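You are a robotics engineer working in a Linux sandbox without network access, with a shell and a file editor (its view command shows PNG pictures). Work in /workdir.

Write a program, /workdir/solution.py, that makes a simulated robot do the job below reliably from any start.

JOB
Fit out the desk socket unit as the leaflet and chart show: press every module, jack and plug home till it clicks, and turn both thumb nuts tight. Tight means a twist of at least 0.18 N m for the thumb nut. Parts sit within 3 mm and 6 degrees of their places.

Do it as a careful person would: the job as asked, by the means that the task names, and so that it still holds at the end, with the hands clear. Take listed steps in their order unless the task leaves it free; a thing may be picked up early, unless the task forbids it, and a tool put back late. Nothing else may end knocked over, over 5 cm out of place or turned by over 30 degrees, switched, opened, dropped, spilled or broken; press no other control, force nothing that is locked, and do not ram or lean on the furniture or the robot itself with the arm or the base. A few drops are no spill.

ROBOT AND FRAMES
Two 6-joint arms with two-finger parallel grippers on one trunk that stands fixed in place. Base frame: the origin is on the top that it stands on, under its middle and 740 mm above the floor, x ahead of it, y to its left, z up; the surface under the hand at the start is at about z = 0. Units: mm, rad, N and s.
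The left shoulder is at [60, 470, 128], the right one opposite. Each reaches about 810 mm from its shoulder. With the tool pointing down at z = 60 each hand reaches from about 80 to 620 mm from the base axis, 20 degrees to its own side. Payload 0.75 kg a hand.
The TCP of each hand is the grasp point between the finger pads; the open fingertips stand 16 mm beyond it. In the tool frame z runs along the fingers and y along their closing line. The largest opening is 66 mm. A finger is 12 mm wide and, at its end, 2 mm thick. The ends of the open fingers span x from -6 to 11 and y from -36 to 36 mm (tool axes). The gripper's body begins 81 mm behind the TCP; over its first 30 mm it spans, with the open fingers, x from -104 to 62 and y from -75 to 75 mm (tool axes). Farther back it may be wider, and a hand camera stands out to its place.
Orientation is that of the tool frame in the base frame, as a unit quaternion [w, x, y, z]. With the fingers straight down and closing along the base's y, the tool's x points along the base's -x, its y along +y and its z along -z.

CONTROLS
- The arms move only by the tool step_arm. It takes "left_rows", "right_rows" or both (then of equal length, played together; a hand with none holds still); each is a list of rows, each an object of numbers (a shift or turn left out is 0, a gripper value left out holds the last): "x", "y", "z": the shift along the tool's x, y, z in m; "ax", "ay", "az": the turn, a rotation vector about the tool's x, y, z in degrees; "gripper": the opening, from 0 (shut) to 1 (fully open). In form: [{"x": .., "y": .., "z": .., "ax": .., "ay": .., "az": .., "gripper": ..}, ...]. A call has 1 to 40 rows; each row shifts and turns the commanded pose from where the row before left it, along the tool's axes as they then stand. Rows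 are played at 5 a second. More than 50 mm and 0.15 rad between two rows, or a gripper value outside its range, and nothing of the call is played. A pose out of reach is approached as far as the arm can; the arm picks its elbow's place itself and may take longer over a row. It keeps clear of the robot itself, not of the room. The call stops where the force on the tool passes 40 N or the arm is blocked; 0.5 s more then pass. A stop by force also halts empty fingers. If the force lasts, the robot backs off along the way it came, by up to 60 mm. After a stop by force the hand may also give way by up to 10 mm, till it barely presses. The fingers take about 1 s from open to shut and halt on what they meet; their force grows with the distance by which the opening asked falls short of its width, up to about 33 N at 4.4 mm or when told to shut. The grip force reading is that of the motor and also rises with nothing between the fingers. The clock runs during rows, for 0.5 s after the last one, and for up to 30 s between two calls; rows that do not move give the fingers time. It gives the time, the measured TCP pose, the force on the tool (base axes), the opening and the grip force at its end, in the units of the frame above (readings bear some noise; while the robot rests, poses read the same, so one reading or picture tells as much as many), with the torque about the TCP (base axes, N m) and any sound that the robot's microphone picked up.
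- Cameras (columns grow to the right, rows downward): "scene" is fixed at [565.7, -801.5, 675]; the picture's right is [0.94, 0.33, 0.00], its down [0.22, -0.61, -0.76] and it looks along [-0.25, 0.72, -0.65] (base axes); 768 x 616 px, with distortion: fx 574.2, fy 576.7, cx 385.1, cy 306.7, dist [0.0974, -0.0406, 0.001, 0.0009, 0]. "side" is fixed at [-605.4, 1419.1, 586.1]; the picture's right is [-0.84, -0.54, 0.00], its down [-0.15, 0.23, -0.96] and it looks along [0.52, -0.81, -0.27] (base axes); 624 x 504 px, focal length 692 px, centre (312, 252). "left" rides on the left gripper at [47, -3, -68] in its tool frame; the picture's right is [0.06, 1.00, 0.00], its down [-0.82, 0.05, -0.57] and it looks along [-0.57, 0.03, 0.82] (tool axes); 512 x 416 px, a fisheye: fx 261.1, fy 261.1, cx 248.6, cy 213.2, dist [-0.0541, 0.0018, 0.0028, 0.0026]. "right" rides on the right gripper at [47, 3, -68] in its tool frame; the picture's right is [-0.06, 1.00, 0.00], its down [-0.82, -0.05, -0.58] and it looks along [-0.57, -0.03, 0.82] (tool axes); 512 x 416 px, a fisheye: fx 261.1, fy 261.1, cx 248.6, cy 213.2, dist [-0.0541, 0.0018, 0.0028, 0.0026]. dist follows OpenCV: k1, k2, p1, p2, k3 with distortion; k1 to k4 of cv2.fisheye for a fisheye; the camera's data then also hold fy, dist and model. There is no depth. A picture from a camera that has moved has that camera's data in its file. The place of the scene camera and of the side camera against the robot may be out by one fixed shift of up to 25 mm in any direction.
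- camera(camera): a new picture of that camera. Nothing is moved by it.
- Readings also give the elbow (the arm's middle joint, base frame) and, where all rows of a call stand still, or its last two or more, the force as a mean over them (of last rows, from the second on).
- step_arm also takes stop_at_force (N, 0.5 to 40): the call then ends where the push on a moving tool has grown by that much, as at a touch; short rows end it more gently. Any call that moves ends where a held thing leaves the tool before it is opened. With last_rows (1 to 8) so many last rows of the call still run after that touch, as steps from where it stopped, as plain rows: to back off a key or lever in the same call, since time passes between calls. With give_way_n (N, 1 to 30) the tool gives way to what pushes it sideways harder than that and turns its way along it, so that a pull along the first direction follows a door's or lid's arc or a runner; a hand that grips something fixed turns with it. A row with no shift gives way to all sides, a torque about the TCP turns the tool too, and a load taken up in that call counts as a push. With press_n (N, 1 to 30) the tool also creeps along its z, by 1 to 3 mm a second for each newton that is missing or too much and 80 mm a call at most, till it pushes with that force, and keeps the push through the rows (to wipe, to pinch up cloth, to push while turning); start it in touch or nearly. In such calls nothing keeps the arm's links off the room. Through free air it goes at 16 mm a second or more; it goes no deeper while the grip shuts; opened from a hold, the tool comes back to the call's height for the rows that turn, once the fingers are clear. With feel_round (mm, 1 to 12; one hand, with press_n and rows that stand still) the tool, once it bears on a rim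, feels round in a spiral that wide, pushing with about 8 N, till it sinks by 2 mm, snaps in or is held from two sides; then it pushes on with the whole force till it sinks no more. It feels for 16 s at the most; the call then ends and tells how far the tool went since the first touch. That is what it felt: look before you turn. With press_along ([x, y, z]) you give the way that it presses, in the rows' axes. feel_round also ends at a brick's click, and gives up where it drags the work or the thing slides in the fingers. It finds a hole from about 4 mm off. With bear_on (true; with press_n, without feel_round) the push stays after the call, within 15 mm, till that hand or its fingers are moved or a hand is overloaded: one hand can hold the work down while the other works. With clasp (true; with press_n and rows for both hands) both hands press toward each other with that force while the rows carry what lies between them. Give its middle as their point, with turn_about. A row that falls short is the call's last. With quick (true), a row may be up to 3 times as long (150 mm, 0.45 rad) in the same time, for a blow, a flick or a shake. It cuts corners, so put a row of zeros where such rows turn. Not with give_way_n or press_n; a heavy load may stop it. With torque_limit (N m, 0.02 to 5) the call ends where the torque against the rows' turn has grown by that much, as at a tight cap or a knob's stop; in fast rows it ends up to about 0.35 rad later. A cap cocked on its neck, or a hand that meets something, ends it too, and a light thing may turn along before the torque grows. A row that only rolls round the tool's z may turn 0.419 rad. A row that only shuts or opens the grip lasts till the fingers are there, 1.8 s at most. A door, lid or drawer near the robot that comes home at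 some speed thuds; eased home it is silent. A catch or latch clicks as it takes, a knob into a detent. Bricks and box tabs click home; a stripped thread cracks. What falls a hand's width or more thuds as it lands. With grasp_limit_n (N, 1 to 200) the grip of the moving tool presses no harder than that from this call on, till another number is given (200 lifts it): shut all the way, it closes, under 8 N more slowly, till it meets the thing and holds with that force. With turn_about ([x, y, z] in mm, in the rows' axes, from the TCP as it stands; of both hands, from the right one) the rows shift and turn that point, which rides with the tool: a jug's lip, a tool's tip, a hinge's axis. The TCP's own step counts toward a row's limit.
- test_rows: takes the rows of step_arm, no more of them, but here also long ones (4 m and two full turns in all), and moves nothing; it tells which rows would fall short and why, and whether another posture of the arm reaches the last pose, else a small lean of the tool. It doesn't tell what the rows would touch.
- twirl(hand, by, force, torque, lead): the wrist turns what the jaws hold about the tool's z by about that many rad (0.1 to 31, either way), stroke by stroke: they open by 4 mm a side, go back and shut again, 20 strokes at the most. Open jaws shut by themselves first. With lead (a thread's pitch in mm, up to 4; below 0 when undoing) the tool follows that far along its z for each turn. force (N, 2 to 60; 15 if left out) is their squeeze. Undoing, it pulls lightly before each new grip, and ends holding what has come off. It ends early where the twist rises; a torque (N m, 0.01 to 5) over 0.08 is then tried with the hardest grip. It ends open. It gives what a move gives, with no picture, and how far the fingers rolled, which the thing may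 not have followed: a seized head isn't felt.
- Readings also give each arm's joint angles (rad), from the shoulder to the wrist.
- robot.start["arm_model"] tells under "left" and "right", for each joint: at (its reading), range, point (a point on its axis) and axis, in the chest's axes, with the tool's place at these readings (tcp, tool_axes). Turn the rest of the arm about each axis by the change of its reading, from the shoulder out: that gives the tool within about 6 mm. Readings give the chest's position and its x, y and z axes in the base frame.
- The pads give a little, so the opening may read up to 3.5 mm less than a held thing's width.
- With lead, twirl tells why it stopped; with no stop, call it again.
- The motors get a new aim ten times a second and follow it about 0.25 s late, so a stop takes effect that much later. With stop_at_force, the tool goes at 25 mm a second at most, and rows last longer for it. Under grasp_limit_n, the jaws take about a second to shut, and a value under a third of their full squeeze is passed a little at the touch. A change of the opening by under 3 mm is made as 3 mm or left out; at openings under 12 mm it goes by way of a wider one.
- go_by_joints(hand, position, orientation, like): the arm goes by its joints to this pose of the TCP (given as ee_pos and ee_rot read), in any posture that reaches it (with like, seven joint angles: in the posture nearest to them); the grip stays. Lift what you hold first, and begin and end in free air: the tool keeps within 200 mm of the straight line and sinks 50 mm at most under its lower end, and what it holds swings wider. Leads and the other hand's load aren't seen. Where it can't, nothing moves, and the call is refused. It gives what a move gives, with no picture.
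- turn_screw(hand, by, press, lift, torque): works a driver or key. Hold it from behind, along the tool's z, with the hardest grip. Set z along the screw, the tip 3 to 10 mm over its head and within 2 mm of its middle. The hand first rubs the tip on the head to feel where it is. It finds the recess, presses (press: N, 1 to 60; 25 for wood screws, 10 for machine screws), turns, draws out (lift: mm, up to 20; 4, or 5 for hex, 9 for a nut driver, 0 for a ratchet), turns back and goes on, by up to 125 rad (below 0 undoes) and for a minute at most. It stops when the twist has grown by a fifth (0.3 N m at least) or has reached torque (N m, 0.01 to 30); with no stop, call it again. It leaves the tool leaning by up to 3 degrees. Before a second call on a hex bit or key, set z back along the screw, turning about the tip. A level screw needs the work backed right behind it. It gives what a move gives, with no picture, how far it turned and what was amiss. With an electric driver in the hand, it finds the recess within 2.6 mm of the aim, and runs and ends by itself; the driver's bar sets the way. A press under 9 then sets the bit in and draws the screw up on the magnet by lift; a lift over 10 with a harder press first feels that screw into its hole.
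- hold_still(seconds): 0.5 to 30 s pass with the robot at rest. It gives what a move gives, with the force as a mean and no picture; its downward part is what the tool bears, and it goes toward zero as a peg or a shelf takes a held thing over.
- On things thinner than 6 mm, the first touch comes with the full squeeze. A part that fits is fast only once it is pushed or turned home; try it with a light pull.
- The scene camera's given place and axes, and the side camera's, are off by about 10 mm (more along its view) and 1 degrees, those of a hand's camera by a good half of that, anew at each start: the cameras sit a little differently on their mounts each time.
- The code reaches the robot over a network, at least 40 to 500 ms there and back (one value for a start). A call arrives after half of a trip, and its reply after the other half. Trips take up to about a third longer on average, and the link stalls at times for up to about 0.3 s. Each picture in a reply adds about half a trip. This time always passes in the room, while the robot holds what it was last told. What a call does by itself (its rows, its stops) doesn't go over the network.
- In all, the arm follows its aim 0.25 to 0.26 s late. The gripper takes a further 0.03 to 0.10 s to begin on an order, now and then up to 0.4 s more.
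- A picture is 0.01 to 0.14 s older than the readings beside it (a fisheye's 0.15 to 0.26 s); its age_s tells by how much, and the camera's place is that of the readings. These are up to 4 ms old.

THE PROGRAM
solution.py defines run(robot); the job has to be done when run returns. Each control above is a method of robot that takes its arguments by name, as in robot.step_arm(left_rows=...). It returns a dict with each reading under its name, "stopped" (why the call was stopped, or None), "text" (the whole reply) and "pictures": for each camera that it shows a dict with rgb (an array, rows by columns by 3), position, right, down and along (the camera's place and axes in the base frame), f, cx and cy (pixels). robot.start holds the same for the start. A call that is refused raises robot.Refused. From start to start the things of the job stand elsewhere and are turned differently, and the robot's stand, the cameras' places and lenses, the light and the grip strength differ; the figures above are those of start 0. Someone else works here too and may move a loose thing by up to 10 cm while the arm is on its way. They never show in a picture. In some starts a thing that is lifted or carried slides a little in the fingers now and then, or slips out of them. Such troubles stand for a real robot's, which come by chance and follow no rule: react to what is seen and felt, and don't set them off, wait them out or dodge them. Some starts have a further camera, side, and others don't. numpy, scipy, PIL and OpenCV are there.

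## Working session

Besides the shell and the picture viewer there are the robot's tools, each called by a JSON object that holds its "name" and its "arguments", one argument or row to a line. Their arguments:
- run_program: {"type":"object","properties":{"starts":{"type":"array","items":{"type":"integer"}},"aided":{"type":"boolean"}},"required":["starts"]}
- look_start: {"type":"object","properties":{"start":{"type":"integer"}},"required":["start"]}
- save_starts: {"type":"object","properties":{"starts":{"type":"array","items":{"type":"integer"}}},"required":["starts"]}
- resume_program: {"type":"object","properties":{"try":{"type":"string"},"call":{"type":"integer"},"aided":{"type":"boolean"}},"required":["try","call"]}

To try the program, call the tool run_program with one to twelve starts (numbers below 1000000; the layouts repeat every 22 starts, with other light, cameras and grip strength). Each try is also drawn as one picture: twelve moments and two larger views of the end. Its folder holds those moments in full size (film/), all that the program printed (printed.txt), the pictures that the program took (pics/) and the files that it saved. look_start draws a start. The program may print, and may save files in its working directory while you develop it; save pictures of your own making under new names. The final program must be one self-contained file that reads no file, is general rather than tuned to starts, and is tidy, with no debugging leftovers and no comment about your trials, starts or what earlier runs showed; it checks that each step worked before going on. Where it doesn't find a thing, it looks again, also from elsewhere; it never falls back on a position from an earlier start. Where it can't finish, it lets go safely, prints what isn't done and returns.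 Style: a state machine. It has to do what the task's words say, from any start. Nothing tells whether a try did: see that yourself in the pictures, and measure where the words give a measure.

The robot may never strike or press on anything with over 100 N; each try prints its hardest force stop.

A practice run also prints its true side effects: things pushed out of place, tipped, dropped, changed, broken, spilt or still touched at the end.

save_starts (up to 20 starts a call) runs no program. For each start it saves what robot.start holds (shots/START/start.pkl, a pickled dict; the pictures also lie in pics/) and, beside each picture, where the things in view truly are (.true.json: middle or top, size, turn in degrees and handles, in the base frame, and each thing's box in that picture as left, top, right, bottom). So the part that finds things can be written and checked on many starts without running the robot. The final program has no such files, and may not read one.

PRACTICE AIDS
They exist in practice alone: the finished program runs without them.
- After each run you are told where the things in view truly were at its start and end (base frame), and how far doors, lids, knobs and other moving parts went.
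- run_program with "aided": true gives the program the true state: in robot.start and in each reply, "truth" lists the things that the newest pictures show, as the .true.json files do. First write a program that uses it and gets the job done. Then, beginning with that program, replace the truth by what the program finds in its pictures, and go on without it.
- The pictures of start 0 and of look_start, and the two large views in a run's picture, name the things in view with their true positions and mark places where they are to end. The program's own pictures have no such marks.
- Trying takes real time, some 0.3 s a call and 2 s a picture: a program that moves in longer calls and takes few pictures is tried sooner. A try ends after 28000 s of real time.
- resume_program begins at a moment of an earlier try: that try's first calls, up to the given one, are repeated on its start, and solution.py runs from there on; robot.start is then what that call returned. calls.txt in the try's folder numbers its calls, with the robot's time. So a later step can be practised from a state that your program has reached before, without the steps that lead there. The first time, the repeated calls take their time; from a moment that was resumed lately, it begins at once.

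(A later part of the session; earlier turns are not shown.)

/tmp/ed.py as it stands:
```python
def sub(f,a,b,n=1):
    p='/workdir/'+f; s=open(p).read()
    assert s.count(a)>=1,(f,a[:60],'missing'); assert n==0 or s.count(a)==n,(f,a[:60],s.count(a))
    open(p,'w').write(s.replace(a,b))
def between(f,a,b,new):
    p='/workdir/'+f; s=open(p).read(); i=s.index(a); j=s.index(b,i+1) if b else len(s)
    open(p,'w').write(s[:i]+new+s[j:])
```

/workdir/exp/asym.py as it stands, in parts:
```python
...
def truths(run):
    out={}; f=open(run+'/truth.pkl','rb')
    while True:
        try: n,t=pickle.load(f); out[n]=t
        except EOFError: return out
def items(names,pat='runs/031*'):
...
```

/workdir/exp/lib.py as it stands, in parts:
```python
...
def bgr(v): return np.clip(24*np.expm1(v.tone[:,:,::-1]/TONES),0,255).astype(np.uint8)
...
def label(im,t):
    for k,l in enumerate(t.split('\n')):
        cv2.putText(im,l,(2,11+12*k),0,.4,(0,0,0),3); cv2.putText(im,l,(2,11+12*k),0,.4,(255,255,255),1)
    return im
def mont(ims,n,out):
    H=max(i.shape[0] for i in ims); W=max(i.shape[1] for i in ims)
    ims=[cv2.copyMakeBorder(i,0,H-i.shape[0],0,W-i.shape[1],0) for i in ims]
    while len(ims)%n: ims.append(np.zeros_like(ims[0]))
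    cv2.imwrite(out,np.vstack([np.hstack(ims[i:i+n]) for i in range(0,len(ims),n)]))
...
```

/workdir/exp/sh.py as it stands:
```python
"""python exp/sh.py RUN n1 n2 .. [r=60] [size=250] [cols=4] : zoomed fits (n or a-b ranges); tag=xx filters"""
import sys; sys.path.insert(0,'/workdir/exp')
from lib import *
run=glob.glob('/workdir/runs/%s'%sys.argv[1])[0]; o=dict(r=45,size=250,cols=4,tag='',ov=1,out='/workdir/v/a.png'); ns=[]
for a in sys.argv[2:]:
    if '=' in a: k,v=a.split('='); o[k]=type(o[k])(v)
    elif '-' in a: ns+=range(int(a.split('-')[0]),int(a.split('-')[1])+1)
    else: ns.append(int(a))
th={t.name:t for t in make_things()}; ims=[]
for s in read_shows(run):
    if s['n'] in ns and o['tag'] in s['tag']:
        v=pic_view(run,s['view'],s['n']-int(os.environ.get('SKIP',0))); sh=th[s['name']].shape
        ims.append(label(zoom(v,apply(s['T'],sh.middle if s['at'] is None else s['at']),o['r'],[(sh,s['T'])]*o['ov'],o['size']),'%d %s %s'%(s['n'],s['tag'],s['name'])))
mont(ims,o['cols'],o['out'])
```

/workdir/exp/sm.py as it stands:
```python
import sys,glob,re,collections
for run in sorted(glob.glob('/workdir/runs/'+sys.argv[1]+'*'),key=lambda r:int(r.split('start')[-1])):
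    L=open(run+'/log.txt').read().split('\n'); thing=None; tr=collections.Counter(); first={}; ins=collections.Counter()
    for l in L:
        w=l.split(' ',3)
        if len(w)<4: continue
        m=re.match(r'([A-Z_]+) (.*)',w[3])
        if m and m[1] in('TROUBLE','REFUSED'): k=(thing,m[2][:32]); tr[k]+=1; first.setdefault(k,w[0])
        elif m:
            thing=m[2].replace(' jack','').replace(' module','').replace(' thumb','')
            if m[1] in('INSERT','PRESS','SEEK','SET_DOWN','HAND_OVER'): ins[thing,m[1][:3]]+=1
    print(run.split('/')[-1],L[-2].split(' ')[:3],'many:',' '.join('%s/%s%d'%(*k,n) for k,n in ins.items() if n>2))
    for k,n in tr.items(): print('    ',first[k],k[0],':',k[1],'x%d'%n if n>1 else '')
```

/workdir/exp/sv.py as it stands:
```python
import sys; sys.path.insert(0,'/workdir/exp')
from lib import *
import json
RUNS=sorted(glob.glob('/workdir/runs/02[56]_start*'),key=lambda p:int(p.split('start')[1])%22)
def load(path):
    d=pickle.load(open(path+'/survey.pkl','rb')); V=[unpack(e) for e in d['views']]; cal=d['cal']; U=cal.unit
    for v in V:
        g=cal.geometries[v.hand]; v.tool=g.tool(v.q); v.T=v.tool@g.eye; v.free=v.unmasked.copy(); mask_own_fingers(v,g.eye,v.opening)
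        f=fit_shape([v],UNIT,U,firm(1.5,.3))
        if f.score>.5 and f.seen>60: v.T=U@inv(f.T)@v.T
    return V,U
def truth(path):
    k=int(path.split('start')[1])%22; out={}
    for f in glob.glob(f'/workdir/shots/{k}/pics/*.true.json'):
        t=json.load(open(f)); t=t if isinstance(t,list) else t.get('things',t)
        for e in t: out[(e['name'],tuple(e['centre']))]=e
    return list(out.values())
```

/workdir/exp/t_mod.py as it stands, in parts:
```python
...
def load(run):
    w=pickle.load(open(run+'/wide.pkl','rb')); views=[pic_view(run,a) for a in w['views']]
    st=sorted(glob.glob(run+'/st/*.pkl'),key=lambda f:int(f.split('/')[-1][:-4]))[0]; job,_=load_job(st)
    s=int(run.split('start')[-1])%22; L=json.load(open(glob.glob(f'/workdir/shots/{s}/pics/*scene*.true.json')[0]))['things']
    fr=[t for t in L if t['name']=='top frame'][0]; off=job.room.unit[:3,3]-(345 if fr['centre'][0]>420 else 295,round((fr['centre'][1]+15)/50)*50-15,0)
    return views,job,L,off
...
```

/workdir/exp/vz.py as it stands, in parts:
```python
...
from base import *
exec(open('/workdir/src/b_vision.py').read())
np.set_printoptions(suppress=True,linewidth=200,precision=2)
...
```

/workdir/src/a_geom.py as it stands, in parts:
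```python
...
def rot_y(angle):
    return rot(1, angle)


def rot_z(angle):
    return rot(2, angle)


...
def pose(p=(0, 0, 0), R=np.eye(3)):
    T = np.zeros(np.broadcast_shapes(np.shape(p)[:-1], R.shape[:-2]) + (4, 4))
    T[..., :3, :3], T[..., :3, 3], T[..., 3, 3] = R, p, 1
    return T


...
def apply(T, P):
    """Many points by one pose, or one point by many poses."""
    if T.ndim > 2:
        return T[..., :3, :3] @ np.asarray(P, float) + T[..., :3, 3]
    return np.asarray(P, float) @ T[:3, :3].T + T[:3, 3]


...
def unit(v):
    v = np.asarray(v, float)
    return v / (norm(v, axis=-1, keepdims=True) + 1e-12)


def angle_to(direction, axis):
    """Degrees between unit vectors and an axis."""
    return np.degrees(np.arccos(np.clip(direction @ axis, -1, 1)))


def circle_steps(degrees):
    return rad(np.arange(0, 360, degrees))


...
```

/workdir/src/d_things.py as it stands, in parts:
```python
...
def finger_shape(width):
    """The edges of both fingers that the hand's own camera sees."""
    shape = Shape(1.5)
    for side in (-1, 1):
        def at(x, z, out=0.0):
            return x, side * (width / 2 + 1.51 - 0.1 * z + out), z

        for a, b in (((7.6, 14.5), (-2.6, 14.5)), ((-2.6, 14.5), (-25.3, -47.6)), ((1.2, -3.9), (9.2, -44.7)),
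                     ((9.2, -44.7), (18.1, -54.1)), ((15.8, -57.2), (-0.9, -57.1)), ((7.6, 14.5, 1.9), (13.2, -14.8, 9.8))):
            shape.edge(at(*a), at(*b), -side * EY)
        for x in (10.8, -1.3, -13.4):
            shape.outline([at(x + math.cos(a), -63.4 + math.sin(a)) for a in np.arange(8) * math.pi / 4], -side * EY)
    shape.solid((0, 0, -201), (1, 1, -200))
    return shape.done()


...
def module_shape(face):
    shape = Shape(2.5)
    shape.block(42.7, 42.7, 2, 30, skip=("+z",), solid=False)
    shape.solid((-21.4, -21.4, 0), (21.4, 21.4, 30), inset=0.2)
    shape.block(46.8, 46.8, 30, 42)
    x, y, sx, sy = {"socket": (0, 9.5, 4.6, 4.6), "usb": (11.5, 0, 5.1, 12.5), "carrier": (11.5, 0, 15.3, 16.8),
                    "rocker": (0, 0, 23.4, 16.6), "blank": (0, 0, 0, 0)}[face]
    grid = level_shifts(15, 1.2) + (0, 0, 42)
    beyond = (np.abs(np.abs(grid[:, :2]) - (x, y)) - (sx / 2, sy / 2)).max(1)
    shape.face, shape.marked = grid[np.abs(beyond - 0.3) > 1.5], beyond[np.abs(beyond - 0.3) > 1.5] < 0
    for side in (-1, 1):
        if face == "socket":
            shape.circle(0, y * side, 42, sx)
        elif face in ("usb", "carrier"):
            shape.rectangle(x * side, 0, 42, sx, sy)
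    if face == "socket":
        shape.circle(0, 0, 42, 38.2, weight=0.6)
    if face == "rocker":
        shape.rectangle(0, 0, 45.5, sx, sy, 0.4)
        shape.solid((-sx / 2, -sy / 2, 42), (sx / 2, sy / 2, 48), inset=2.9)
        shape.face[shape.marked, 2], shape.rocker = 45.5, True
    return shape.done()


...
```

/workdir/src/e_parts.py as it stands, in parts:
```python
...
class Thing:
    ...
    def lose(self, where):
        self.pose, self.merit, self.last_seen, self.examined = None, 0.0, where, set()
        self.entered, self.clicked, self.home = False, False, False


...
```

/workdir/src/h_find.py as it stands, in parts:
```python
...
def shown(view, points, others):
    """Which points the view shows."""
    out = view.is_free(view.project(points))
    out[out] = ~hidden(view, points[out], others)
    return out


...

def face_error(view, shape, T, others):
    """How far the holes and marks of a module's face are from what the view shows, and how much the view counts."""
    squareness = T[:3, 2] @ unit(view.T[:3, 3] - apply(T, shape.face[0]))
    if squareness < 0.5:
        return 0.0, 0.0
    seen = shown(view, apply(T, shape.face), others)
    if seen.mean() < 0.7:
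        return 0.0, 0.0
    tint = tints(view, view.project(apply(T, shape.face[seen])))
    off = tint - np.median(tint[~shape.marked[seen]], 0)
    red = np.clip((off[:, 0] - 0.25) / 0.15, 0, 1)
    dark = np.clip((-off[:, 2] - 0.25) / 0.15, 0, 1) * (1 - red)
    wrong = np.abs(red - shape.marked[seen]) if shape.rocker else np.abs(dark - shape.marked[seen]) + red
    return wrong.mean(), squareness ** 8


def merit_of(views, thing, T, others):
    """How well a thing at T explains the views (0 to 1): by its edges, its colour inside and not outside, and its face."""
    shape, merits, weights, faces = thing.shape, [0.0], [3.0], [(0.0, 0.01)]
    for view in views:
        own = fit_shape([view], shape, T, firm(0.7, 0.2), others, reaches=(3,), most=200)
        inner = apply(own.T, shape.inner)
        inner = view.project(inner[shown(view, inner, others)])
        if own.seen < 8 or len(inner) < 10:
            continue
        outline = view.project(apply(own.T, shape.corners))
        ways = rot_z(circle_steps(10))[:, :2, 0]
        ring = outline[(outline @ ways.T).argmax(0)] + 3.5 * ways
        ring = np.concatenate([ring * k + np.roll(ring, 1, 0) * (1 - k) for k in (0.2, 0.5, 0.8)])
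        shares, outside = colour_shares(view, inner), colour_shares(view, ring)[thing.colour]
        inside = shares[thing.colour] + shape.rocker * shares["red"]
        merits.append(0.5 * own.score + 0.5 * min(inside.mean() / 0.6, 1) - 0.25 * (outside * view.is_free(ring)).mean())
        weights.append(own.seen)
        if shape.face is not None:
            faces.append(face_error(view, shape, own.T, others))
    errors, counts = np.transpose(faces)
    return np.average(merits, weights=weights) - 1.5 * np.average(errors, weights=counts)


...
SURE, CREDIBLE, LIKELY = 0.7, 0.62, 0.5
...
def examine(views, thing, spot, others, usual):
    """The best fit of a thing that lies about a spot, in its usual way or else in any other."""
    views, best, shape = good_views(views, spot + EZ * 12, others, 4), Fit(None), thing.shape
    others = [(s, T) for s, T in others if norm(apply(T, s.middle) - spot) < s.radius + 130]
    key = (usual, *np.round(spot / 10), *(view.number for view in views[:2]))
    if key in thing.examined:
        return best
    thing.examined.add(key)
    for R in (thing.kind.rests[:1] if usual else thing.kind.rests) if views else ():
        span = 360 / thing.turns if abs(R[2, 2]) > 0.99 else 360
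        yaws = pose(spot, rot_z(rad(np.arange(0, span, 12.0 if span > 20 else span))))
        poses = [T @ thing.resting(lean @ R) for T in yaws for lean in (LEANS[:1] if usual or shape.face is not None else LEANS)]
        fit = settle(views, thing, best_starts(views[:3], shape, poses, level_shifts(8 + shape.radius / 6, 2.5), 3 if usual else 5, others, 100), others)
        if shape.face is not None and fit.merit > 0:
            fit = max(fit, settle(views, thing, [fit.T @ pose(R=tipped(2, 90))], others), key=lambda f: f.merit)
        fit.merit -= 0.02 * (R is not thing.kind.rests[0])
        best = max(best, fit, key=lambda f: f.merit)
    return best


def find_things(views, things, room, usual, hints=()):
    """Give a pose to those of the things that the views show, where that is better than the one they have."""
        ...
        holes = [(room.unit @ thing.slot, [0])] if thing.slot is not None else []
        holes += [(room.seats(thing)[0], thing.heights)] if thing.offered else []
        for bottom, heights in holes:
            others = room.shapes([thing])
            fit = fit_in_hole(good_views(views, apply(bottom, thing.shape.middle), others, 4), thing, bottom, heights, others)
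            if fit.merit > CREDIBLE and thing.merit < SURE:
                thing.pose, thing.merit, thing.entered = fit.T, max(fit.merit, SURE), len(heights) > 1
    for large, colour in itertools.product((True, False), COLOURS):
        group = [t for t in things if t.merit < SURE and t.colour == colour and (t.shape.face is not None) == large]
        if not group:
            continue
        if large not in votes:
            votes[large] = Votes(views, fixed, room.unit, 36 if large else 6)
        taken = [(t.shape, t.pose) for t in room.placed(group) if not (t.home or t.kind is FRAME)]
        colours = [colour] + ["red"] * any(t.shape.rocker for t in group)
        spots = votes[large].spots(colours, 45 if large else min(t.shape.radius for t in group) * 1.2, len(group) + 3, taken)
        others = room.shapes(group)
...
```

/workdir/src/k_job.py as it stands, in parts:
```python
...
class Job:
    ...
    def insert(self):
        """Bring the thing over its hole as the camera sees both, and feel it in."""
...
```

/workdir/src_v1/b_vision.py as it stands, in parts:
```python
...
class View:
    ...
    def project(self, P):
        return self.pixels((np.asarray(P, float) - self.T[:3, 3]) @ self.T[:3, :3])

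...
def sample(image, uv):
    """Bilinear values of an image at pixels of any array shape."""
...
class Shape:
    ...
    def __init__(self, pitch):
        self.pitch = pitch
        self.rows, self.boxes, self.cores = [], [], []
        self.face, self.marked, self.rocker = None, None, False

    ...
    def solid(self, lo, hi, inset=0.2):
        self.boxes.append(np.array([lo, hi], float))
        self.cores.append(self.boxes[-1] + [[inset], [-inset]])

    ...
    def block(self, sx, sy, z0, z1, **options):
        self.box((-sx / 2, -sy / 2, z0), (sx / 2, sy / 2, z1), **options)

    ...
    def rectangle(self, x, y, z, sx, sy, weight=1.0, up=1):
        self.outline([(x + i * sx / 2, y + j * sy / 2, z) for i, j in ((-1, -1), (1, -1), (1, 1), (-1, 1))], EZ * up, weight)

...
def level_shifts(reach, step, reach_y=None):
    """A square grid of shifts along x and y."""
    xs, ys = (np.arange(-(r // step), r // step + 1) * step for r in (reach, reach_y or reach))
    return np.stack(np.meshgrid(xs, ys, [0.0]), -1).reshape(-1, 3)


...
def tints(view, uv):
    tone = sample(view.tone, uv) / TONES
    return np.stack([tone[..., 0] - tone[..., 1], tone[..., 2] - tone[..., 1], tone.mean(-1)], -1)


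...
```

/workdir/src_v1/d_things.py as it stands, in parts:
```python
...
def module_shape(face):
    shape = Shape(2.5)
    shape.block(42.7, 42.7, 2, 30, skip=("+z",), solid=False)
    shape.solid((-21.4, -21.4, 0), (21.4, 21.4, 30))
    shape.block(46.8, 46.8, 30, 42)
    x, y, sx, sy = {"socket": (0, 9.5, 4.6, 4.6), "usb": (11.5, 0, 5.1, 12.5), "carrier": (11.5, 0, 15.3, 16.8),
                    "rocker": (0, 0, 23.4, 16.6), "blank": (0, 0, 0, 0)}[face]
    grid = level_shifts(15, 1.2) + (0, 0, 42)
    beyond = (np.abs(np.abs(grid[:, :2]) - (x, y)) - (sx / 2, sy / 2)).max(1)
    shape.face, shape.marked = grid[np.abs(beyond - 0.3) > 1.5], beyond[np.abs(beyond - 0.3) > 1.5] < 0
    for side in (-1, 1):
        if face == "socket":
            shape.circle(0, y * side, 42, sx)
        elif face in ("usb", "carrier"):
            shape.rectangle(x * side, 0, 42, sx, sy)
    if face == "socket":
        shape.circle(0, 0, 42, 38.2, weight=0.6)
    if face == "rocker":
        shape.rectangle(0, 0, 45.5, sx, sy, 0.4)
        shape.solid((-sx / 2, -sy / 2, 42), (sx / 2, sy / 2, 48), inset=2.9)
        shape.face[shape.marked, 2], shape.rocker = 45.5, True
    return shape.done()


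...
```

```bash
cd /workdir; ./lg 032 0 99999 "APPROACH|CHOOSE|DECIDE|reached|TAKE |place 0|host 0| cal |lying|pick|next|load|shut" | head -210
```

```text
300   INSERT memory stick
307   over [0.7 0.6 2.6] [-0.5 0.9 0.0]
308   TEXT [0.9, 0.4, -8.8] | sank
309   felt [1.6 0.4 -1.2] [1.1 -0.5 1.9]
310   in? [1.4 0.3 -1.8 0.3 0.8 0.1]
312   INSPECT memory stick
313   seated 0.86 0.66 [0.4 0.0 -1.8 -0.3 1.5 -0.3]
314   RESULT memory stick True False
316   seated 0.84 0.75 [0.6 0.4 -2.8 0.2 0.3 -0.0]
318   touch 2 1.21 [0.2 1.5 12.5]
319   touch 3 1.21 [0.1 2.7 9.3]
324   touch 2 0.21 [-0.8 1.7 5.0]
325   touch 3 0.11 [0.4 0.7 8.9]
325   PROUD memory stick 0.11 False
329   seated 0.87 0.80 [0.7 0.1 -3.6 -0.1 1.2 0.1]
332   touch 2 1.20 [-1.7 2.4 6.2]
333   touch 3 1.20 [-2.2 4.8 8.8]
337   touch 2 0.48 [0.0 0.7 3.9]
338   touch 3 0.48 [-0.9 2.1 -1.1]
338   PROUD memory stick 0.48 False
339   ramp 3 0.18 [1.4 -2.5 8.3]
340   ramp 4 0.28 [0.8 -1.8 9.0]
341   ramp 5 0.28 [-0.3 2.1 9.6]
342   ramp 6 0.28 [0.1 0.9 10.9]
343   ramp 7 0.28 [-2.8 3.2 9.0]
344   ramp 8 0.18 [-1.7 1.5 11.7]
345   ramp 9 0.28 [-0.9 0.3 15.2]
346   ramp 10 0.28 [-0.9 0.7 15.1]
347   ramp 11 0.68 [-0.9 0.5 16.7]
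348   ramp 12 0.68 [-2.4 2.0 16.3]
349   ramp 13 0.69 [-0.9 -1.0 18.0]
350   ramp 14 0.69 [-1.5 0.6 18.8]
351   ramp 15 0.69 [-1.6 0.6 18.5]
352   ramp 16 0.91 [-1.4 0.4 19.6]
353   ramp 17 0.91 [-1.1 1.5 21.7]
354   ramp 18 0.91 [-1.6 2.5 22.3]
355   ramp 19 0.91 [-2.0 3.0 22.9]
358   touch 2 0.27 [-0.9 1.3 7.0]
359   touch 3 0.88 [-2.2 3.5 2.7]
359   PROUD after 0.88 False
370   INSERT memory stick
375   over [-0.8 0.5 2.0] [-0.5 0.9 0.0]
376   TEXT [1.6, 1.2, -1.4]
377   felt [1.5 0.5 5.7] [0.7 -0.4 -0.5]
378   in? [0.7 0.5 5.7 0.1 1.1 -0.3]
385   over [-0.4 -0.3 1.4] [-0.5 0.9 0.0]
386   TEXT [0.1, 1.7, -3.9] | sank
387   felt [0.7 -0.3 2.9] [0.0 0.9 -0.8]
388   in? [0.8 -0.0 2.5 -0.3 0.4 -0.3]
390   INSPECT memory stick
391   seated 0.88 0.79 [0.5 0.1 2.8 -0.2 -0.1 -0.2]
392   RESULT memory stick True False
394   seated 0.87 0.82 [0.1 0.1 3.4 -0.2 0.2 0.0]
396   touch 2 1.29 [-0.4 0.5 12.2]
397   touch 3 1.27 [-0.6 1.0 12.8]
401   touch 2 5.40 [1.2 -1.1 9.7]
402   touch 3 4.90 [1.0 -0.5 10.9]
403   touch 4 4.83 [0.9 -1.4 12.8]
403   PROUD memory stick 4.83 False
407   seated 0.85 0.75 [0.2 -0.0 2.9 1.7 0.8 0.1]
411   touch 2 1.25 [-1.4 1.7 6.8]
412   touch 3 1.25 [-1.0 2.1 8.4]
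416   touch 2 4.50 [0.8 -3.2 11.4]
417   touch 3 4.50 [0.4 -2.1 11.7]
417   PROUD memory stick 4.50 False
418   ramp 3 4.60 [0.0 -0.8 11.8]
419   ramp 4 4.60 [0.8 -2.3 11.1]
420   ramp 5 4.31 [0.9 -2.3 13.1]
421   ramp 6 3.71 [1.4 -4.9 13.8]
422   ramp 7 3.61 [2.7 -3.6 14.7]
423   ramp 8 3.43 [0.5 -4.5 15.4]
424   ramp 9 3.23 [1.0 -4.0 15.0]
425   ramp 10 3.14 [0.3 -3.6 17.2]
426   ramp 11 3.04 [0.6 -3.1 18.2]
427   ramp 12 3.04 [1.0 -2.7 17.8]
428   ramp 13 2.94 [1.5 -3.0 17.2]
429   ramp 14 2.84 [0.7 -3.1 18.6]
430   ramp 15 2.74 [1.0 -2.6 20.0]
431   ramp 16 2.74 [0.8 -2.5 20.3]
432   ramp 17 2.64 [0.1 -0.7 21.0]
433   ramp 18 2.54 [-1.1 0.1 22.2]
434   ramp 19 2.74 [0.4 -0.5 23.2]
437   touch 2 3.52 [-0.7 -1.0 11.4]
438   touch 3 3.52 [-1.4 0.2 11.0]
438   PROUD after 3.52 False
448   INSERT memory stick
453   over [-0.6 0.3 1.6] [-0.3 1.0 0.0]
454   TEXT [-3.7, 3.3, -9.1] | sank
455   felt [-1.7 0.1 -1.0] [0.0 -0.5 -0.1]
456   in? [-1.1 0.7 -1.0 -0.3 -1.9 0.4]
459   RESULT memory stick False False
466   TEXT heard: pop
467   INSERT charging module
474   over [-0.5 1.0 3.0] [-0.5 0.9 0.0]
475   TEXT [-0.3, 0.2, -27.2] | sank
476   felt [0.5 -1.8 1.1] [-0.1 -0.7 3.6]
477   in? [0.6 -1.3 1.7 0.2 -0.4 0.1]
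479   INSPECT charging module
480   seated 0.67 0.69 [0.0 -0.7 1.5 0.7 -0.2 0.1]
481   RESULT charging module True False
489   HAND_OVER purple jack
489   meet [321.0 -34.4 139.9] site 24.3 20.7 V 105
495   offered 0.62 [0.4 -0.1 0.3 0.5 0.4 0.5]
501   INSERT purple jack
507   over [-0.5 -0.6 2.6] [-0.4 -0.9 0.0]
508   TEXT [0.0, 0.0, -7.5] | sank
509   felt [-0.2 0.9 1.7] [0.7 0.4 -0.4]
510   in? [-0.4 0.7 1.6 1.0 -0.3 -0.3]
512   INSPECT purple jack
513   seated 0.88 0.73 [-0.4 -0.0 2.4 0.2 -1.2 -0.2]
514   RESULT purple jack True False
516   seated 0.90 0.79 [-0.4 0.1 2.6 -0.4 -0.9 -0.4]
518   touch 2 1.41 [-0.2 -2.3 10.1]
519   touch 3 1.41 [-1.6 -2.2 10.9]
523   touch 2 1.47 [-0.2 0.2 1.4]
524   touch 3 0.36 [0.6 0.1 2.9]
525   touch 4 0.25 [-0.3 0.5 7.9]
525   PROUD purple jack 0.25 False
529   seated 0.89 0.75 [-0.4 0.2 2.4 -0.7 -1.0 -0.5]
531   touch 2 1.25 [-1.5 -2.0 9.0]
532   touch 3 1.25 [-4.4 -6.2 8.1]
539   touch 2 1.39 [-1.3 -1.6 0.7]
540   touch 3 0.67 [0.3 -1.0 0.5]
541   touch 4 0.36 [-0.1 0.9 1.8]
542   touch 5 0.26 [-0.5 -1.6 6.4]
542   PROUD purple jack 0.26 False
552   INSERT purple jack
559   over [-0.4 -1.2 2.8] [-0.5 -0.9 0.0]
560   TEXT [-0.1, 0.3, -11.0] | sank
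561   felt [1.3 0.2 3.2] [-0.8 1.1 0.9]
562   in? [1.1 0.1 3.1 -0.0 0.1 -0.2]
564   INSPECT purple jack
565   seated 0.89 0.79 [0.9 0.0 4.4 -0.0 1.1 0.0]
566   RESULT purple jack True False
568   seated 0.87 0.71 [1.0 0.5 4.4 0.2 0.8 -0.2]
570   touch 2 1.48 [-2.1 -3.5 5.6]
571   touch 3 1.48 [-1.7 -3.3 7.8]
577   touch 2 1.20 [-0.3 -1.4 13.7]
578   touch 3 1.19 [-0.4 0.0 12.8]
578   PROUD purple jack 1.19 False
582   seated 0.86 0.67 [1.0 0.1 4.4 -0.0 0.9 -0.0]
584   touch 2 1.54 [-1.5 -2.8 8.3]
585   touch 3 1.54 [-2.2 -3.5 8.4]
589   touch 2 1.38 [-0.8 0.4 8.7]
590   touch 3 1.38 [0.6 -0.1 8.9]
590   PROUD purple jack 1.38 False
591   ramp 3 1.28 [-0.1 -1.3 10.4]
592   ramp 4 1.29 [-0.3 -1.9 13.0]
593   ramp 5 1.28 [-0.1 -2.3 14.5]
594   ramp 6 1.17 [-1.6 -2.9 15.5]
595   ramp 7 1.18 [-2.7 -2.3 15.6]
596   ramp 8 1.17 [-1.6 -3.0 16.4]
597   ramp 9 1.17 [-1.5 -3.6 17.1]
598   ramp 10 1.17 [-3.3 -3.9 18.5]
599   ramp 11 1.17 [-3.4 -4.4 18.6]
600   ramp 12 1.17 [-3.0 -5.1 19.3]
601   ramp 13 1.16 [-3.7 -6.1 21.0]
602   ramp 14 1.15 [-3.8 -6.6 21.4]
603   ramp 15 1.15 [-4.0 -7.2 22.6]
604   TEXT heard: snap
604   ramp 16 0.46 [-5.8 -8.1 23.5]
608   touch 2 0.29 [0.2 1.9 9.0]
609   touch 3 0.30 [-2.6 -3.5 6.4]
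609   PROUD after 0.30 True
619   TEXT heard: pop
620   INSERT purple jack
624   TEXT the force on the tool passed its limit at 50 N (the readings are from after the stop)
625   TROUBLE a move was cut short: the force on the tool passed its limit at 50 N (the readings are from after the stop); the com
625   RECOVER purple jack
628   INSERT purple jack
632   TEXT the force on the tool passed its limit at 48 N (the readings are from after the stop)
633   TROUBLE a move was cut short: the force on the tool passed its limit at 48 N (the readings are from after the stop); the com
633   RECOVER purple jack
636   INSERT purple jack
640   TEXT the force on the tool passed its limit at 45 N (the readings are from after the stop)
641   TROUBLE a move was cut short: the force on the tool passed its limit at 45 N (the readings are from after the stop); the com
641   RECOVER purple jack
644   INSERT purple jack
651   over [2.8 1.7 0.8] [-0.3 0.9 0.0]
652   TEXT [-2.5, -0.7, -4.9]
653   felt [-1.1 -0.5 13.6] [-0.8 0.9 0.9]
654   in? [8.0 -0.6 15.1 -0.7 -2.5 1.5]
655   TROUBLE it does not go in
655   RECOVER purple jack
665   RESULT purple jack False False
666   END
```

```bash
cd /workdir
cat exp/t_mod.py exp/first.py; python - <<'E'
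import json
for s in range(22):
    t=json.load(open('/workdir/shots/%d/pics/000_scene.true.json'%s)); t=t['things'] if isinstance(t,dict) else t
    print(s,len(t),[(x['name'][:9],x['tilt'],x['foot_top_z'][0]) for x in t if (('module' in x['name'] or 'carrier' in x['name'] or x['name'] in('memory stick','video dongle')) and (x['tilt']>1 or x['foot_top_z'][0] not in(0,15))) or (x['name'].endswith('jack') and (abs(x['tilt']-84)>3 or x['foot_top_z'][0]>0)) or (x['name'] in('phone charger','receiver dongle') and (abs(x['tilt']-90)>3 or x['foot_top_z'][0]>0))])
E
```

```text
import sys; sys.path.insert(0,'/workdir/exp')
from lib import *
import json
def load(run):
    w=pickle.load(open(run+'/wide.pkl','rb')); views=[pic_view(run,a) for a in w['views']]
    st=sorted(glob.glob(run+'/st/*.pkl'),key=lambda f:int(f.split('/')[-1][:-4]))[0]; job,_=load_job(st)
    s=int(run.split('start')[-1])%22; L=json.load(open(glob.glob(f'/workdir/shots/{s}/pics/*scene*.true.json')[0]))['things']
    fr=[t for t in L if t['name']=='top frame'][0]; off=job.room.unit[:3,3]-(345 if fr['centre'][0]>420 else 295,round((fr['centre'][1]+15)/50)*50-15,0)
    return views,job,L,off
if __name__=='__main__':
  ims=[]
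  for s,names in ((7,['switch']),(8,['switch']),(10,['switch','black carrier']),(9,['switch'])):
    views,job,L,off=load('runs/031_start%d'%s); room=job.room
    for name in names:
        th=[t for t in room.things if t.name==name][0]; t=L[1 if name=='switch' else 5]
        T=pose((np.array(t['centre'])+off)*(1,1,0),rot_z(rad(t['yaw']+90))); others=room.shapes([x for x in room.things if x.colour=='black' and x.kind is MODULE])
        V=good_views(views,apply(T,(0,0,12)),others,4); f=settle(V,th,[T],others)
        print(s,name,'merit %.2f score %.2f'%(f.merit,f.score),[tuple(np.round(face_error(v,th.shape,f.T,others),2).tolist()) for v in V],[round(fit_shape([v],th.shape,f.T,firm(.7,.2),others,reaches=(3,)).score,2) for v in V])
        ims+=[zoom(v,apply(f.T,th.shape.middle),45,[(th.shape,f.T)]*(k<2),150) for k,v in enumerate(V[:2]+V)]
  mont(ims,6,'v/a.png')
"""errors of the first poses against the truth"""
import sys; sys.path.insert(0,'/workdir/exp')
from lib import *
import json
for run in sorted(glob.glob('/workdir/runs/'+sys.argv[1]+'*'),key=lambda r:int(r.split('start')[-1])):
    st=sorted(glob.glob(run+'/st/*.pkl'),key=lambda f:int(f.split('/')[-1][:-4]))[0]; job,_=load_job(st)
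    s=int(run.split('start')[-1])%22; L=json.load(open(glob.glob(f'/workdir/shots/{s}/pics/*scene*.true.json')[0]))['things']
    fr=[t for t in L if t['name']=='top frame'][0]; off=job.room.unit[:3,3]-(345 if fr['centre'][0]>420 else 295,round((fr['centre'][1]+15)/50)*50-15,0); out=[]
    for th in job.room.things:
        if th.kind in (NUT,PLUG):
            if th.merit<.75 or th.pose[2,2]<.95: out.append('%s m%.2f up%.1f'%(th.name,th.merit,th.pose[2,2] if th.pose is not None else 0))
            continue
        if th.pose is None: out.append(th.name+' NONE'); continue
        t=min(L,key=lambda t:norm(np.array(t['centre'])+off-th.middle)); d=norm(np.array(t['centre'])+off-th.middle); tilt=angle_to(th.pose[:3,2],EZ)
        if d>5 or (th.kind is MODULE and abs(tilt-t['tilt'])>10) or th.merit<.7: out.append('%s m%.2f d%.0f tilt %.0f/%.0f'%(th.name,th.merit,d,tilt,t['tilt']))
    print(s,off[:2],'; '.join(out))
0 16 []
1 16 [('receiver ', 90, 4.0)]
2 16 [('phone cha', 81, -3.0)]
3 16 []
4 16 [('video jac', 100, 0.0)]
5 16 [('audio jac', 84, 2.0)]
6 16 []
7 16 [('phone cha', 81, -3.0)]
8 16 []
9 16 []
10 16 []
11 16 []
12 16 []
13 16 []
14 16 []
15 16 []
16 16 []
17 16 []
18 16 []
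19 16 []
20 16 []
21 16 []
```

```bash
cd /workdir; cat > /tmp/a.py <<'E'
import sys; sys.path.insert(0,'/workdir/exp')
from asym import *
ims=[]
U,V=np.meshgrid(np.arange(25,-25,-.25),np.arange(25,-25,-.25),indexing='ij')
for run,e,v,T in items(['switch']):
    if e['tag'] in('lying','seated') and len(ims)<10 and (len(ims)==0 or run!=last or e['tag']!=lt):
        last,lt=run,e['tag']
        P=apply(T,np.stack([U,V,U*0+45.5],-1).reshape(-1,3)).reshape(U.shape+(3,)); im=(255*(sample(bgr(v),v.project(P))/255)**.6).astype(np.uint8).copy()
        cv2.rectangle(im,(int(100-8.3*4),int(100-11.7*4)),(int(100+8.3*4),int(100+11.7*4)),(0,255,0),1)
        eye=apply(inv(T),v.T[:3,3]); ims.append(label(im,'%s %s'%(run[-2:],eye.round())))
mont(ims,5,'v/a.png')
E
python /tmp/a.py
```

```text
(no output)
```

View /workdir/v/a.png

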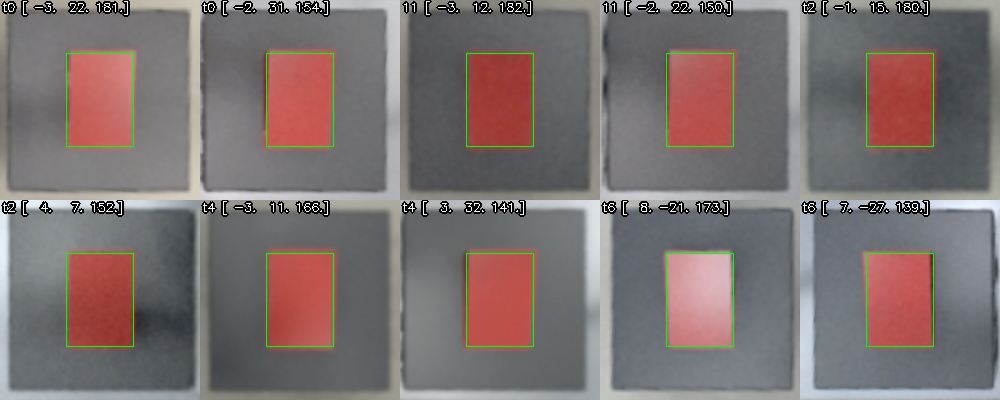

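```bash
cd /workdir; grep -n "\.face\b\|\.marked\|\.rocker" src/*.py | cut -c1-150; cat > /tmp/e2.py <<'E'
import sys; sys.path.insert(0,'/workdir/exp')
from ed import *
D,F,B='src/d_things.py','src/h_find.py','src/b_vision.py'
sub(B,"self.face, self.marked, self.rocker = None, None, False","self.faces, self.rocker = [], False")
between(D,'''    shape.solid((-21.4, -21.4, 0)''','''    for side in (-1, 1):
        if face == "socket"''','''    shape.solid((-21.4, -21.4, 0), (21.4, 21.4, 30))
    shape.cores[-1][0, 2] = 2.2
    shape.block(46.8, 46.8, 30, 42)
    x, y, sx, sy = {"socket": (0, 9.5, 4.6, 4.6), "usb": (11.5, 0, 5.1, 12.5), "carrier": (11.5, 0, 15.3, 16.8),
                    "rocker": (0, 0, 23.4, 16.6), "blank": (0, 0, 0, 0)}[face]
    shape.rocker, grid = face == "rocker", level_shifts(17, 1.2)
    beyond = (np.abs(np.abs(grid[:, :2]) - (x, y)) - (sx / 2, sy / 2)).max(1)
    shape.faces = [(EZ, grid[beyond > 2 + 4 * shape.rocker] + EZ * 42, grid[beyond < -1.2] + EZ * (42 + 3.5 * shape.rocker))]
    shape.faces += [(R[:, 2], (level_shifts(12, 2) + EZ * 21.4) @ R.T + EZ * 16, grid[:0]) for R in rot_z(circle_steps(90)) @ rot_y(rad(90))]
''')
sub(D,'''    if face == "rocker":
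        shape.rectangle''','''    if shape.rocker:
        shape.rectangle''')
sub(D,'''        shape.face[shape.marked, 2], shape.rocker = 45.5, True
''','')
between(F,'def face_error','def merit_of','''def face_error(view, shape, T, others):
    """How unlike a module's upper face is to what the view shows, and how much the view counts.

    Marks where it should be plain count in full; a hole that is not dark counts less, as light may fall into it."""
    normal, plain, marked = max(shape.faces, key=lambda face: T[2, :3] @ face[0])
    plain, marked = apply(T, plain), apply(T, marked)
    squareness = T[:3, :3] @ normal @ unit(view.T[:3, 3] - plain.mean(0))
    points = np.concatenate([plain, marked])
    seen = shown(view, points, others)
    if squareness < 0.5 or seen.mean() < 0.7:
        return 0.0, 0.0
    tint, marked = tints(view, view.project(points[seen])), np.flatnonzero(seen) >= len(plain)
    off = tint - np.median(tint[~marked], 0)
    red = np.clip((off[:, 0] - 0.2) / 0.15, 0, 1)
    dark = np.clip((-off[:, 2] - 0.25) / 0.15, 0, 1) * (1 - red)
    wanted, unwanted = (red, dark) if shape.rocker else (dark, red)
    missing = max(0.6 - wanted[marked].mean(), 0) if marked.any() else 0
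    return (unwanted + wanted * ~marked).mean() + missing / 6, squareness ** 8


''')
sub(F,"if shape.face is not None:","if shape.faces:")
sub(F,"usual or shape.face is not None else","usual or shape.faces else")
sub(F,"if shape.face is not None and fit.merit > 0:","if shape.faces and fit.merit > 0:")
sub(F,"(t.shape.face is not None) == large","bool(t.shape.faces) == large")
sub(F,"fit.merit -= 0.02 * (R is not thing.kind.rests[0])","fit.merit -= (0.1 if shape.faces else 0.02) * (R is not thing.kind.rests[0])")
E
python /tmp/e2.py
cat > exp/t_find.py <<'E'
"""offline: find things in the wide views of a batch. args: runprefix [modules|all] [starts]"""
import sys; sys.path.insert(0,'/workdir/exp')
from t_mod import *
want=[int(a) for a in sys.argv[3:]]
for run in sorted(glob.glob('/workdir/runs/'+sys.argv[1]+'*'),key=lambda r:int(r.split('start')[-1])):
    s=int(run.split('start')[-1])
    if want and s not in want: continue
    views,job,L,off=load(run); room=job.room; t0=time.process_time()
    loose=[t for t in room.things if t.kind is not FRAME]
    for t in loose: t.lose(None)
    if sys.argv[2]=='modules': loose=[t for t in loose if t.kind is MODULE]
    find_things(views,loose,room,True); first={t:t.merit for t in loose}
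    find_things(views,[t for t in loose if t.merit<SURE],room,False); out=[]
    for k,th in enumerate(loose):
        if th.pose is None: out.append(th.name+' NONE'); continue
        if th.kind in (NUT,PLUG): out.append('%.2f'%th.merit); continue
        t=L[k+1] if k<7 else min(L,key=lambda t:norm(np.array(t['centre'])+off-th.middle)); d=norm(np.array(t['centre'])+off-th.middle); tilt=angle_to(th.pose[:3,2],EZ)
        dy=(np.degrees(np.arctan2(th.pose[1,0],th.pose[0,0]))-t['yaw']-90+90)%180-90 if k<6 else 0
        out.append('%.2f'%th.merit+(' <%s d%.0f tilt %.0f/%.0f yaw %.0f>'%(th.name,d,tilt,t['tilt'],dy) if d>5 or abs(tilt-t['tilt'])>10 or abs(dy)>6 else ''))
    print(s,' '.join(out),'%.0fs'%(time.process_time()-t0),flush=True)
E
python exp/t_find.py 031 modules 0 2 3 4 6 & python exp/t_find.py 031 modules 7 8 9 10 11; wait
```

```text
src/b_vision.py:94:        self.face, self.marked, self.rocker = None, None, False
src/d_things.py:146:    shape.face, shape.marked = grid[np.abs(beyond - 0.3) > 1.5], beyond[np.abs(beyond - 0.3) > 1.5] < 0
src/d_things.py:157:        shape.face[shape.marked, 2], shape.rocker = 45.5, True
src/h_find.py:92:    squareness = T[:3, 2] @ unit(view.T[:3, 3] - apply(T, shape.face[0]))
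src/h_find.py:95:    seen = shown(view, apply(T, shape.face), others)
src/h_find.py:98:    tint = tints(view, view.project(apply(T, shape.face[seen])))
src/h_find.py:99:    off = tint - np.median(tint[~shape.marked[seen]], 0)
src/h_find.py:102:    wrong = np.abs(red - shape.marked[seen]) if shape.rocker else np.abs(dark - shape.marked[seen]) + red
src/h_find.py:120:        inside = shares[thing.colour] + shape.rocker * shares["red"]
src/h_find.py:123:        if shape.face is not None:
src/h_find.py:170:        poses = [T @ thing.resting(lean @ R) for T in yaws for lean in (LEANS[:1] if usual or shape.face is not None else LEANS)]
src/h_find.py:172:        if shape.face is not None and fit.merit > 0:
src/h_find.py:191:        group = [t for t in things if t.merit < SURE and t.colour == colour and (t.shape.face is not None) == large]
src/h_find.py:197:        colours = [colour] + ["red"] * any(t.shape.rocker for t in group)
7 0.79 0.80 0.76 0.84 0.87 0.87 0.81 5s
0 0.88 0.80 0.84 <red socket d5 tilt 0/0 yaw 1> 0.85 0.86 0.86 0.83 5s
8 0.73 0.77 0.77 0.82 0.91 0.79 0.79 6s
2 0.82 0.79 0.80 0.84 0.86 0.82 0.82 6s
3 0.82 0.81 0.85 0.86 0.85 0.84 0.82 3s
9 0.81 0.80 <white socket d5 tilt 0/0 yaw 0> 0.83 0.84 0.85 0.81 0.80 4s
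10 0.81 0.77 0.83 0.84 0.88 0.81 0.84 5s
4 0.77 0.76 0.84 0.82 0.77 0.75 0.82 7s
11 0.81 0.80 0.80 0.83 0.87 0.82 0.82 4s
6 0.85 0.81 0.81 0.84 0.86 0.81 0.87 6s
```

```bash
cd /workdir; python exp/sm.py 031; W=150 ./lg 031_start4 715 752 "xxx"
```

```text
031_start0 ['972', '2361', '87'] many: orange/INS6 orange/PRE12 yellow/INS5 yellow/PRE13
     121 charging : it does not go in 
     447 orange : it does not go in 
031_start2 ['1420', '2643', '169'] many: yellow/INS6 yellow/PRE12 purple/INS5 purple/PRE13 orange/INS4 orange/PRE12 green/INS6 green/PRE12
     109 None : go_by_joints it found no way the 
     109 None : a move was cut short: out of rea 
     318 yellow : it does not go in 
     579 orange : a move was cut short: stopped in 
031_start3 ['928', '1742', '84'] many: purple/INS5 purple/PRE13 green/INS6 green/PRE12
     827 green : it does not go in 
031_start4 ['784', '2045', '132'] many: 
     183 white carrier : it does not go in 
     267 switch : it does not go in 
     745 charger : a move was cut short: out of rea x10
031_start6 ['905', '1877', '84'] many: purple/INS5 purple/PRE13 green/INS5 green/PRE13
031_start7 ['623', '1720', '124'] many: switch/HAN23
     387 switch : the fingers did not shut on it a x8
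     485 switch : the fingers were held up x4
031_start8 ['878', '2019', '109'] many: charger/INS5 receiver/SEE5
     687 charger : it does not go in x3
     767 receiver : a thing left the fingers 
     852 receiver : the fingers did not shut on it a x2
031_start9 ['1654', '4088', '174'] many: receiver/INS4 memory stick/INS19
     813 receiver : it does not go in 
     846 receiver : the fingers did not shut on it a x9
     865 memory stick : it does not go in x12
     1445 memory stick : a move was cut short: stopped in x4
031_start10 ['810', '1715', '105'] many: black carrier/HAN24 switch/HAN22 switch/SET3
     124 white socket : it does not go in 
     211 black carrier : the fingers did not shut on it a x9
     243 black carrier : the fingers were held up x4
     457 charging : it does not go in 
     569 switch : the fingers did not shut on it a x11
     791 switch : something is under it x2
031_start11 ['927', '1864', '98'] many: purple/INS4 purple/PRE12 green/INS5 green/PRE11
     510 orange : a move was cut short: out of rea x2
715   seek 4 ((video dongle, 0.70, [145.0 413.0 19.0]))
715   CHOOSE video dongle
715   CHOOSE charger
715   SEEK charger
715   seek 0 ((charger, 0.00, None))
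717   seek 1 ((charger, 0.00, None))
719   seek 2 ((charger, 0.68, [242.0 -22.0 12.0]))
723   seek 4 ((charger, 0.67, [242.0 -22.0 12.0]))
723   CHOOSE charger
723   CHOOSE charger
723   SEEK charger
723   seek 0 ((charger, 0.00, None))
725   seek 1 ((charger, 0.00, None))
727   seek 2 ((charger, 0.67, [244.0 -3.0 11.0]))
731   seek 4 ((charger, 0.68, [40.0 2.0 63.0]))
735   seek 6 ((charger, 0.56, [193.0 94.0 43.0]))
739   seek 8 ((charger, 0.67, [181.0 230.0 37.0]))
743   seek 10 ((charger, 0.67, [133.0 456.0 28.0]))
744   TEXT left hand out of reach, approached as far as the arm can: row 9 (row 9: the arm would meet the robot's body; short by 19.0 mm and 0.07 rad)
745   TROUBLE a move was cut short: out of reach
745   RECOVER charger
747   CHOOSE charger
747   APPROACH charger
747   pick 26.7 left site 51.0 22.6 open 38.6 tilt 30 skew 0 [133.3 456.4 27.8]
748   TEXT left hand out of reach, approached as far as the arm can: row 6 (row 6: the arm would meet the robot's body; short by 6.0 mm and 0.07 rad)
749   TROUBLE a move was cut short: out of reach
749   RECOVER charger
751   CHOOSE charger
751   APPROACH charger
751   pick 28.1 left site 51.0 22.6 open 38.6 tilt 30 skew 0 [133.3 456.4 27.8]
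752   TEXT left hand out of reach, approached as far as the arm can: row 3 (row 3: the arm would meet the robot's body; short by 13.0 mm and 0.035 rad
```

```bash
cd /workdir; W=150 ./lg 031_start4 640 716 "xxx" | grep -v "stroke\|turned"; python - <<'E'
import sys; sys.path.insert(0,'/workdir/exp')
from asym import *
tr=truths('/workdir/runs/031_start4'); last={}
for n in sorted(tr):
    T=tr[n]; T=T['things'] if isinstance(T,dict) else T
    for t in T:
        if t['name'] in('video dongle','phone charger','memory stick'):
            v=(t['centre'],t['tilt'],t['yaw'])
            if last.get(t['name'])!=v: print(n,t['name'],v)
            last[t['name']]=v
E
```

```text
640   TEXT the torque grew by the amount asked
646   TEXT the torque grew by the amount asked
651   TEXT the torque grew by the amount asked
655   place 0.60 352 [0.4 0.3 -0.0]
655   seated 0.82 0.61 [-0.2 0.0 -6.0 -0.0 -0.5 0.0]
655   CHOOSE right thumb nut
655   APPROACH safety plug
655   pick 1.2 right site 28.5 5.8 open 21.8 tilt 15 skew 0 [308.6 -301.4 18.1]
657   lying 0.83 0.68 [0.4 0.6 0.1 0.2 -0.2 0.3]
657   TAKE safety plug
657   pick 0.8 right site 28.5 5.8 open 21.8 tilt 15 skew 0 [308.9 -300.8 18.2]
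659   lying 0.80 0.58 [0.0 0.1 0.2 0.2 -0.3 0.1]
660   reached [0.4 -0.2 0.5] [0.6 0.8 -0.5]
661   shut 5.0 5.8 [-0.7 0.6 1.1]
663   load 0.84 0.69 [0.2 -0.1 -1.0] [-0.1 -0.2 -0.2] 5.0
663   DECIDE safety plug
663   next 0.5 right tilt 15
663   INSERT safety plug
666   load 0.77 0.52 [0.8 0.2 -0.6] [-0.3 1.2 -0.1] 5.0
666   place 0.60 330 [0.2 0.4 -0.3]
666   host 0.75 83 [0.3 0.4 -0.2]
670   over [0.7 1.4 2.8] [-0.4 -0.9 0.0]
671   TEXT [-1.8, -2.1, -15.5] | sank
672   felt [-0.3 0.7 3.2] [1.6 3.0 0.3]
673   load 0.84 0.67 [1.3 0.0 -1.3] [-0.0 2.2 0.0] 5.0
673   place 0.58 372 [0.1 0.5 0.0]
673   host 0.77 69 [0.1 0.6 -0.1]
673   in? [-0.5 -0.9 3.8 0.3 -0.7 0.4]
675   INSPECT safety plug
676   place 0.58 365 [0.3 0.7 -0.1]
676   host 0.73 79 [0.4 0.9 -0.1]
676   seated 0.84 0.67 [-0.2 -0.3 3.9 1.3 -1.0 -0.3]
677   CHOOSE safety plug
677   PRESS safety plug
680   place 0.45 355 [-0.1 -0.5 0.4]
680   host 0.33 92 [-0.1 -0.5 0.4]
680   seated 0.84 0.69 [-0.3 0.1 5.4 -0.0 -0.9 0.0]
682   push 10 74.2 [-0.3 0.7 5.0]
683   push 18 71.0 [3.0 -3.3 12.8]
684   TEXT heard: snap
684   push 26 69.4 [0.9 -1.0 25.4]
687   INSPECT safety plug
688   place 0.47 347 [-0.2 -0.4 0.4]
688   host 0.50 99 [-0.2 -0.3 0.2]
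688   seated 0.85 0.68 [-0.6 0.4 1.2 0.2 0.0 -0.3]
689   CHOOSE safety plug
689   APPROACH video dongle
689   pick 9.4 right site 52.0 28 open 44.0 tilt 45 skew 0 [183.1 -45.3 49.7]
692   lying 0.74 0.62 [0.4 -0.0 -0.1 0.0 0.2 0.9]
692   TAKE video dongle
692   pick 8.5 right site 52.0 28 open 44.0 tilt 45 skew 0 [183.6 -45.3 49.6]
694   lying 0.78 0.68 [-0.1 0.1 -0.3 0.0 0.0 -0.1]
695   reached [-2.8 -0.8 2.1] [2.8 3.5 -0.8]
696   reached [0.4 0.4 -0.5] [2.6 2.0 -0.8]
697   shut 27.1 28 [1.8 2.1 -0.2]
699   load 0.88 0.84 [9.5 0.0 12.8] [0.1 12.9 -0.1] 27.1
699   DECIDE video dongle
699   next inf right tilt 32
706   CHOOSE video dongle
706   SEEK video dongle
706   seek 0 ((video dongle, 0.00, None))
708   seek 1 ((video dongle, 0.00, None))
710   seek 2 ((video dongle, 0.66, [186.0 236.0 27.0]))
715   seek 4 ((video dongle, 0.70, [145.0 413.0 19.0]))
715   CHOOSE video dongle
715   CHOOSE charger
715   SEEK charger
715   seek 0 ((charger, 0.00, None))
1 memory stick ([185.0, 55.0, 40.0], 0, -90.0)
1 video dongle ([185.0, -45.0, 50.0], 0, -90.0)
1 phone charger ([239.0, -20.0, 12.0], 90, 173.0)
698 video dongle ([185.0, -45.0, 109.0], 0, -90.0)
700 video dongle ([187.0, -40.0, 59.0], 1, -91.0)
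702 video dongle ([187.0, -39.0, 59.0], 1, -91.0)
704 video dongle ([229.0, -59.0, 16.0], 100, -140.0)
704 phone charger ([243.0, -20.0, 12.0], 90, 173.0)
```

```bash
cd /workdir; python exp/sh.py 031_start4 692-699 r=50 size=250 cols=4 && cp v/a.png v/b.png && python exp/sh.py 031_start4 692-699 r=50 size=250 cols=4 ov=0 && python -c "
import cv2,numpy as np
cv2.imwrite('v/a.png',np.vstack([cv2.imread('v/b.png')[:,:750],cv2.imread('v/a.png')[:,:750]]))"; cat exp/t_plan.py | head -30
```

```text
import sys; sys.path.insert(0,'/workdir/exp')
from sv import *
class R: 
    start=pickle.load(open('/workdir/shots/0/start.pkl','rb'))
for r in RUNS[int(sys.argv[1])::int(sys.argv[2])]:
    d=pickle.load(open(r+'/found.pkl','rb')); job=Job(R); room=job.room; room.unit=d['U']; room.unexplored=[]; room.furniture=[(b[0],T) for b,T in zip(BOARDS,d['furn'])]
    for t in room.things: t.pose=d['poses'][t.name.replace('thumb ','')]
    for a in job.arms: a.geometry.set_errors(a.geometry.errors*0)
    out=[]; t0=time.process_time()
    for t in room.things:
        if t.pose is not None and t.kind is not FRAME:
            s=''; 
            for it in range(5):
                p=Plan(job.body,t); c,arm,P,k,_,o=p.pick(job.arms)
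                if not np.isfinite(c): s+='INF'; break
                s+='%s%.0f/%.0f'%(arm.hand[0].upper(),angle_to((P@p.grasps.tools[k])[:3,2],-EZ),o-p.grasps.widths[k])+('(%.1f)'%c if it==0 else '')
                t.pose=None
                while True:
                    arm.load=t; arm.grasp=inv(p.grasps.tools[k]); arm.held_width=p.grasps.widths[k]; c,st,det=p.next_move(arm)
                    if st is State.HAND_OVER and np.isfinite(c):
                        g=p.grasps.tools[det]; s+='>h%.0f,%.0f,V%.0f'%(p.grasps.points[k][2],p.grasps.points[det][2],angle_to(g[:3,2],p.grasps.tools[k][:3,2]))
                        try: meeting(job.body,arm,g,30)
                        except Trouble: s+='NOMEET'
                        arm.load=None; arm=job.body.other(arm); k=det; continue
                    break
                arm.load=None
                if st is State.INSERT: s+='>i%.0f'%angle_to(p.grasps.tools[k][:3,2],-EZ); break
                t.pose=det[0]; s+='>d(%d,%d,%s)'%(*t.middle[:2],'U' if t.pose[2,2]>.9 else 'L')
            if not re.match(r'[LR](0|15)/(16|19)\([01]\.\d\)>i(0|15)$',s): out.append(t.name[:8]+' '+s)
        t.pose=room.seats(t)[0]; t.home=True
```

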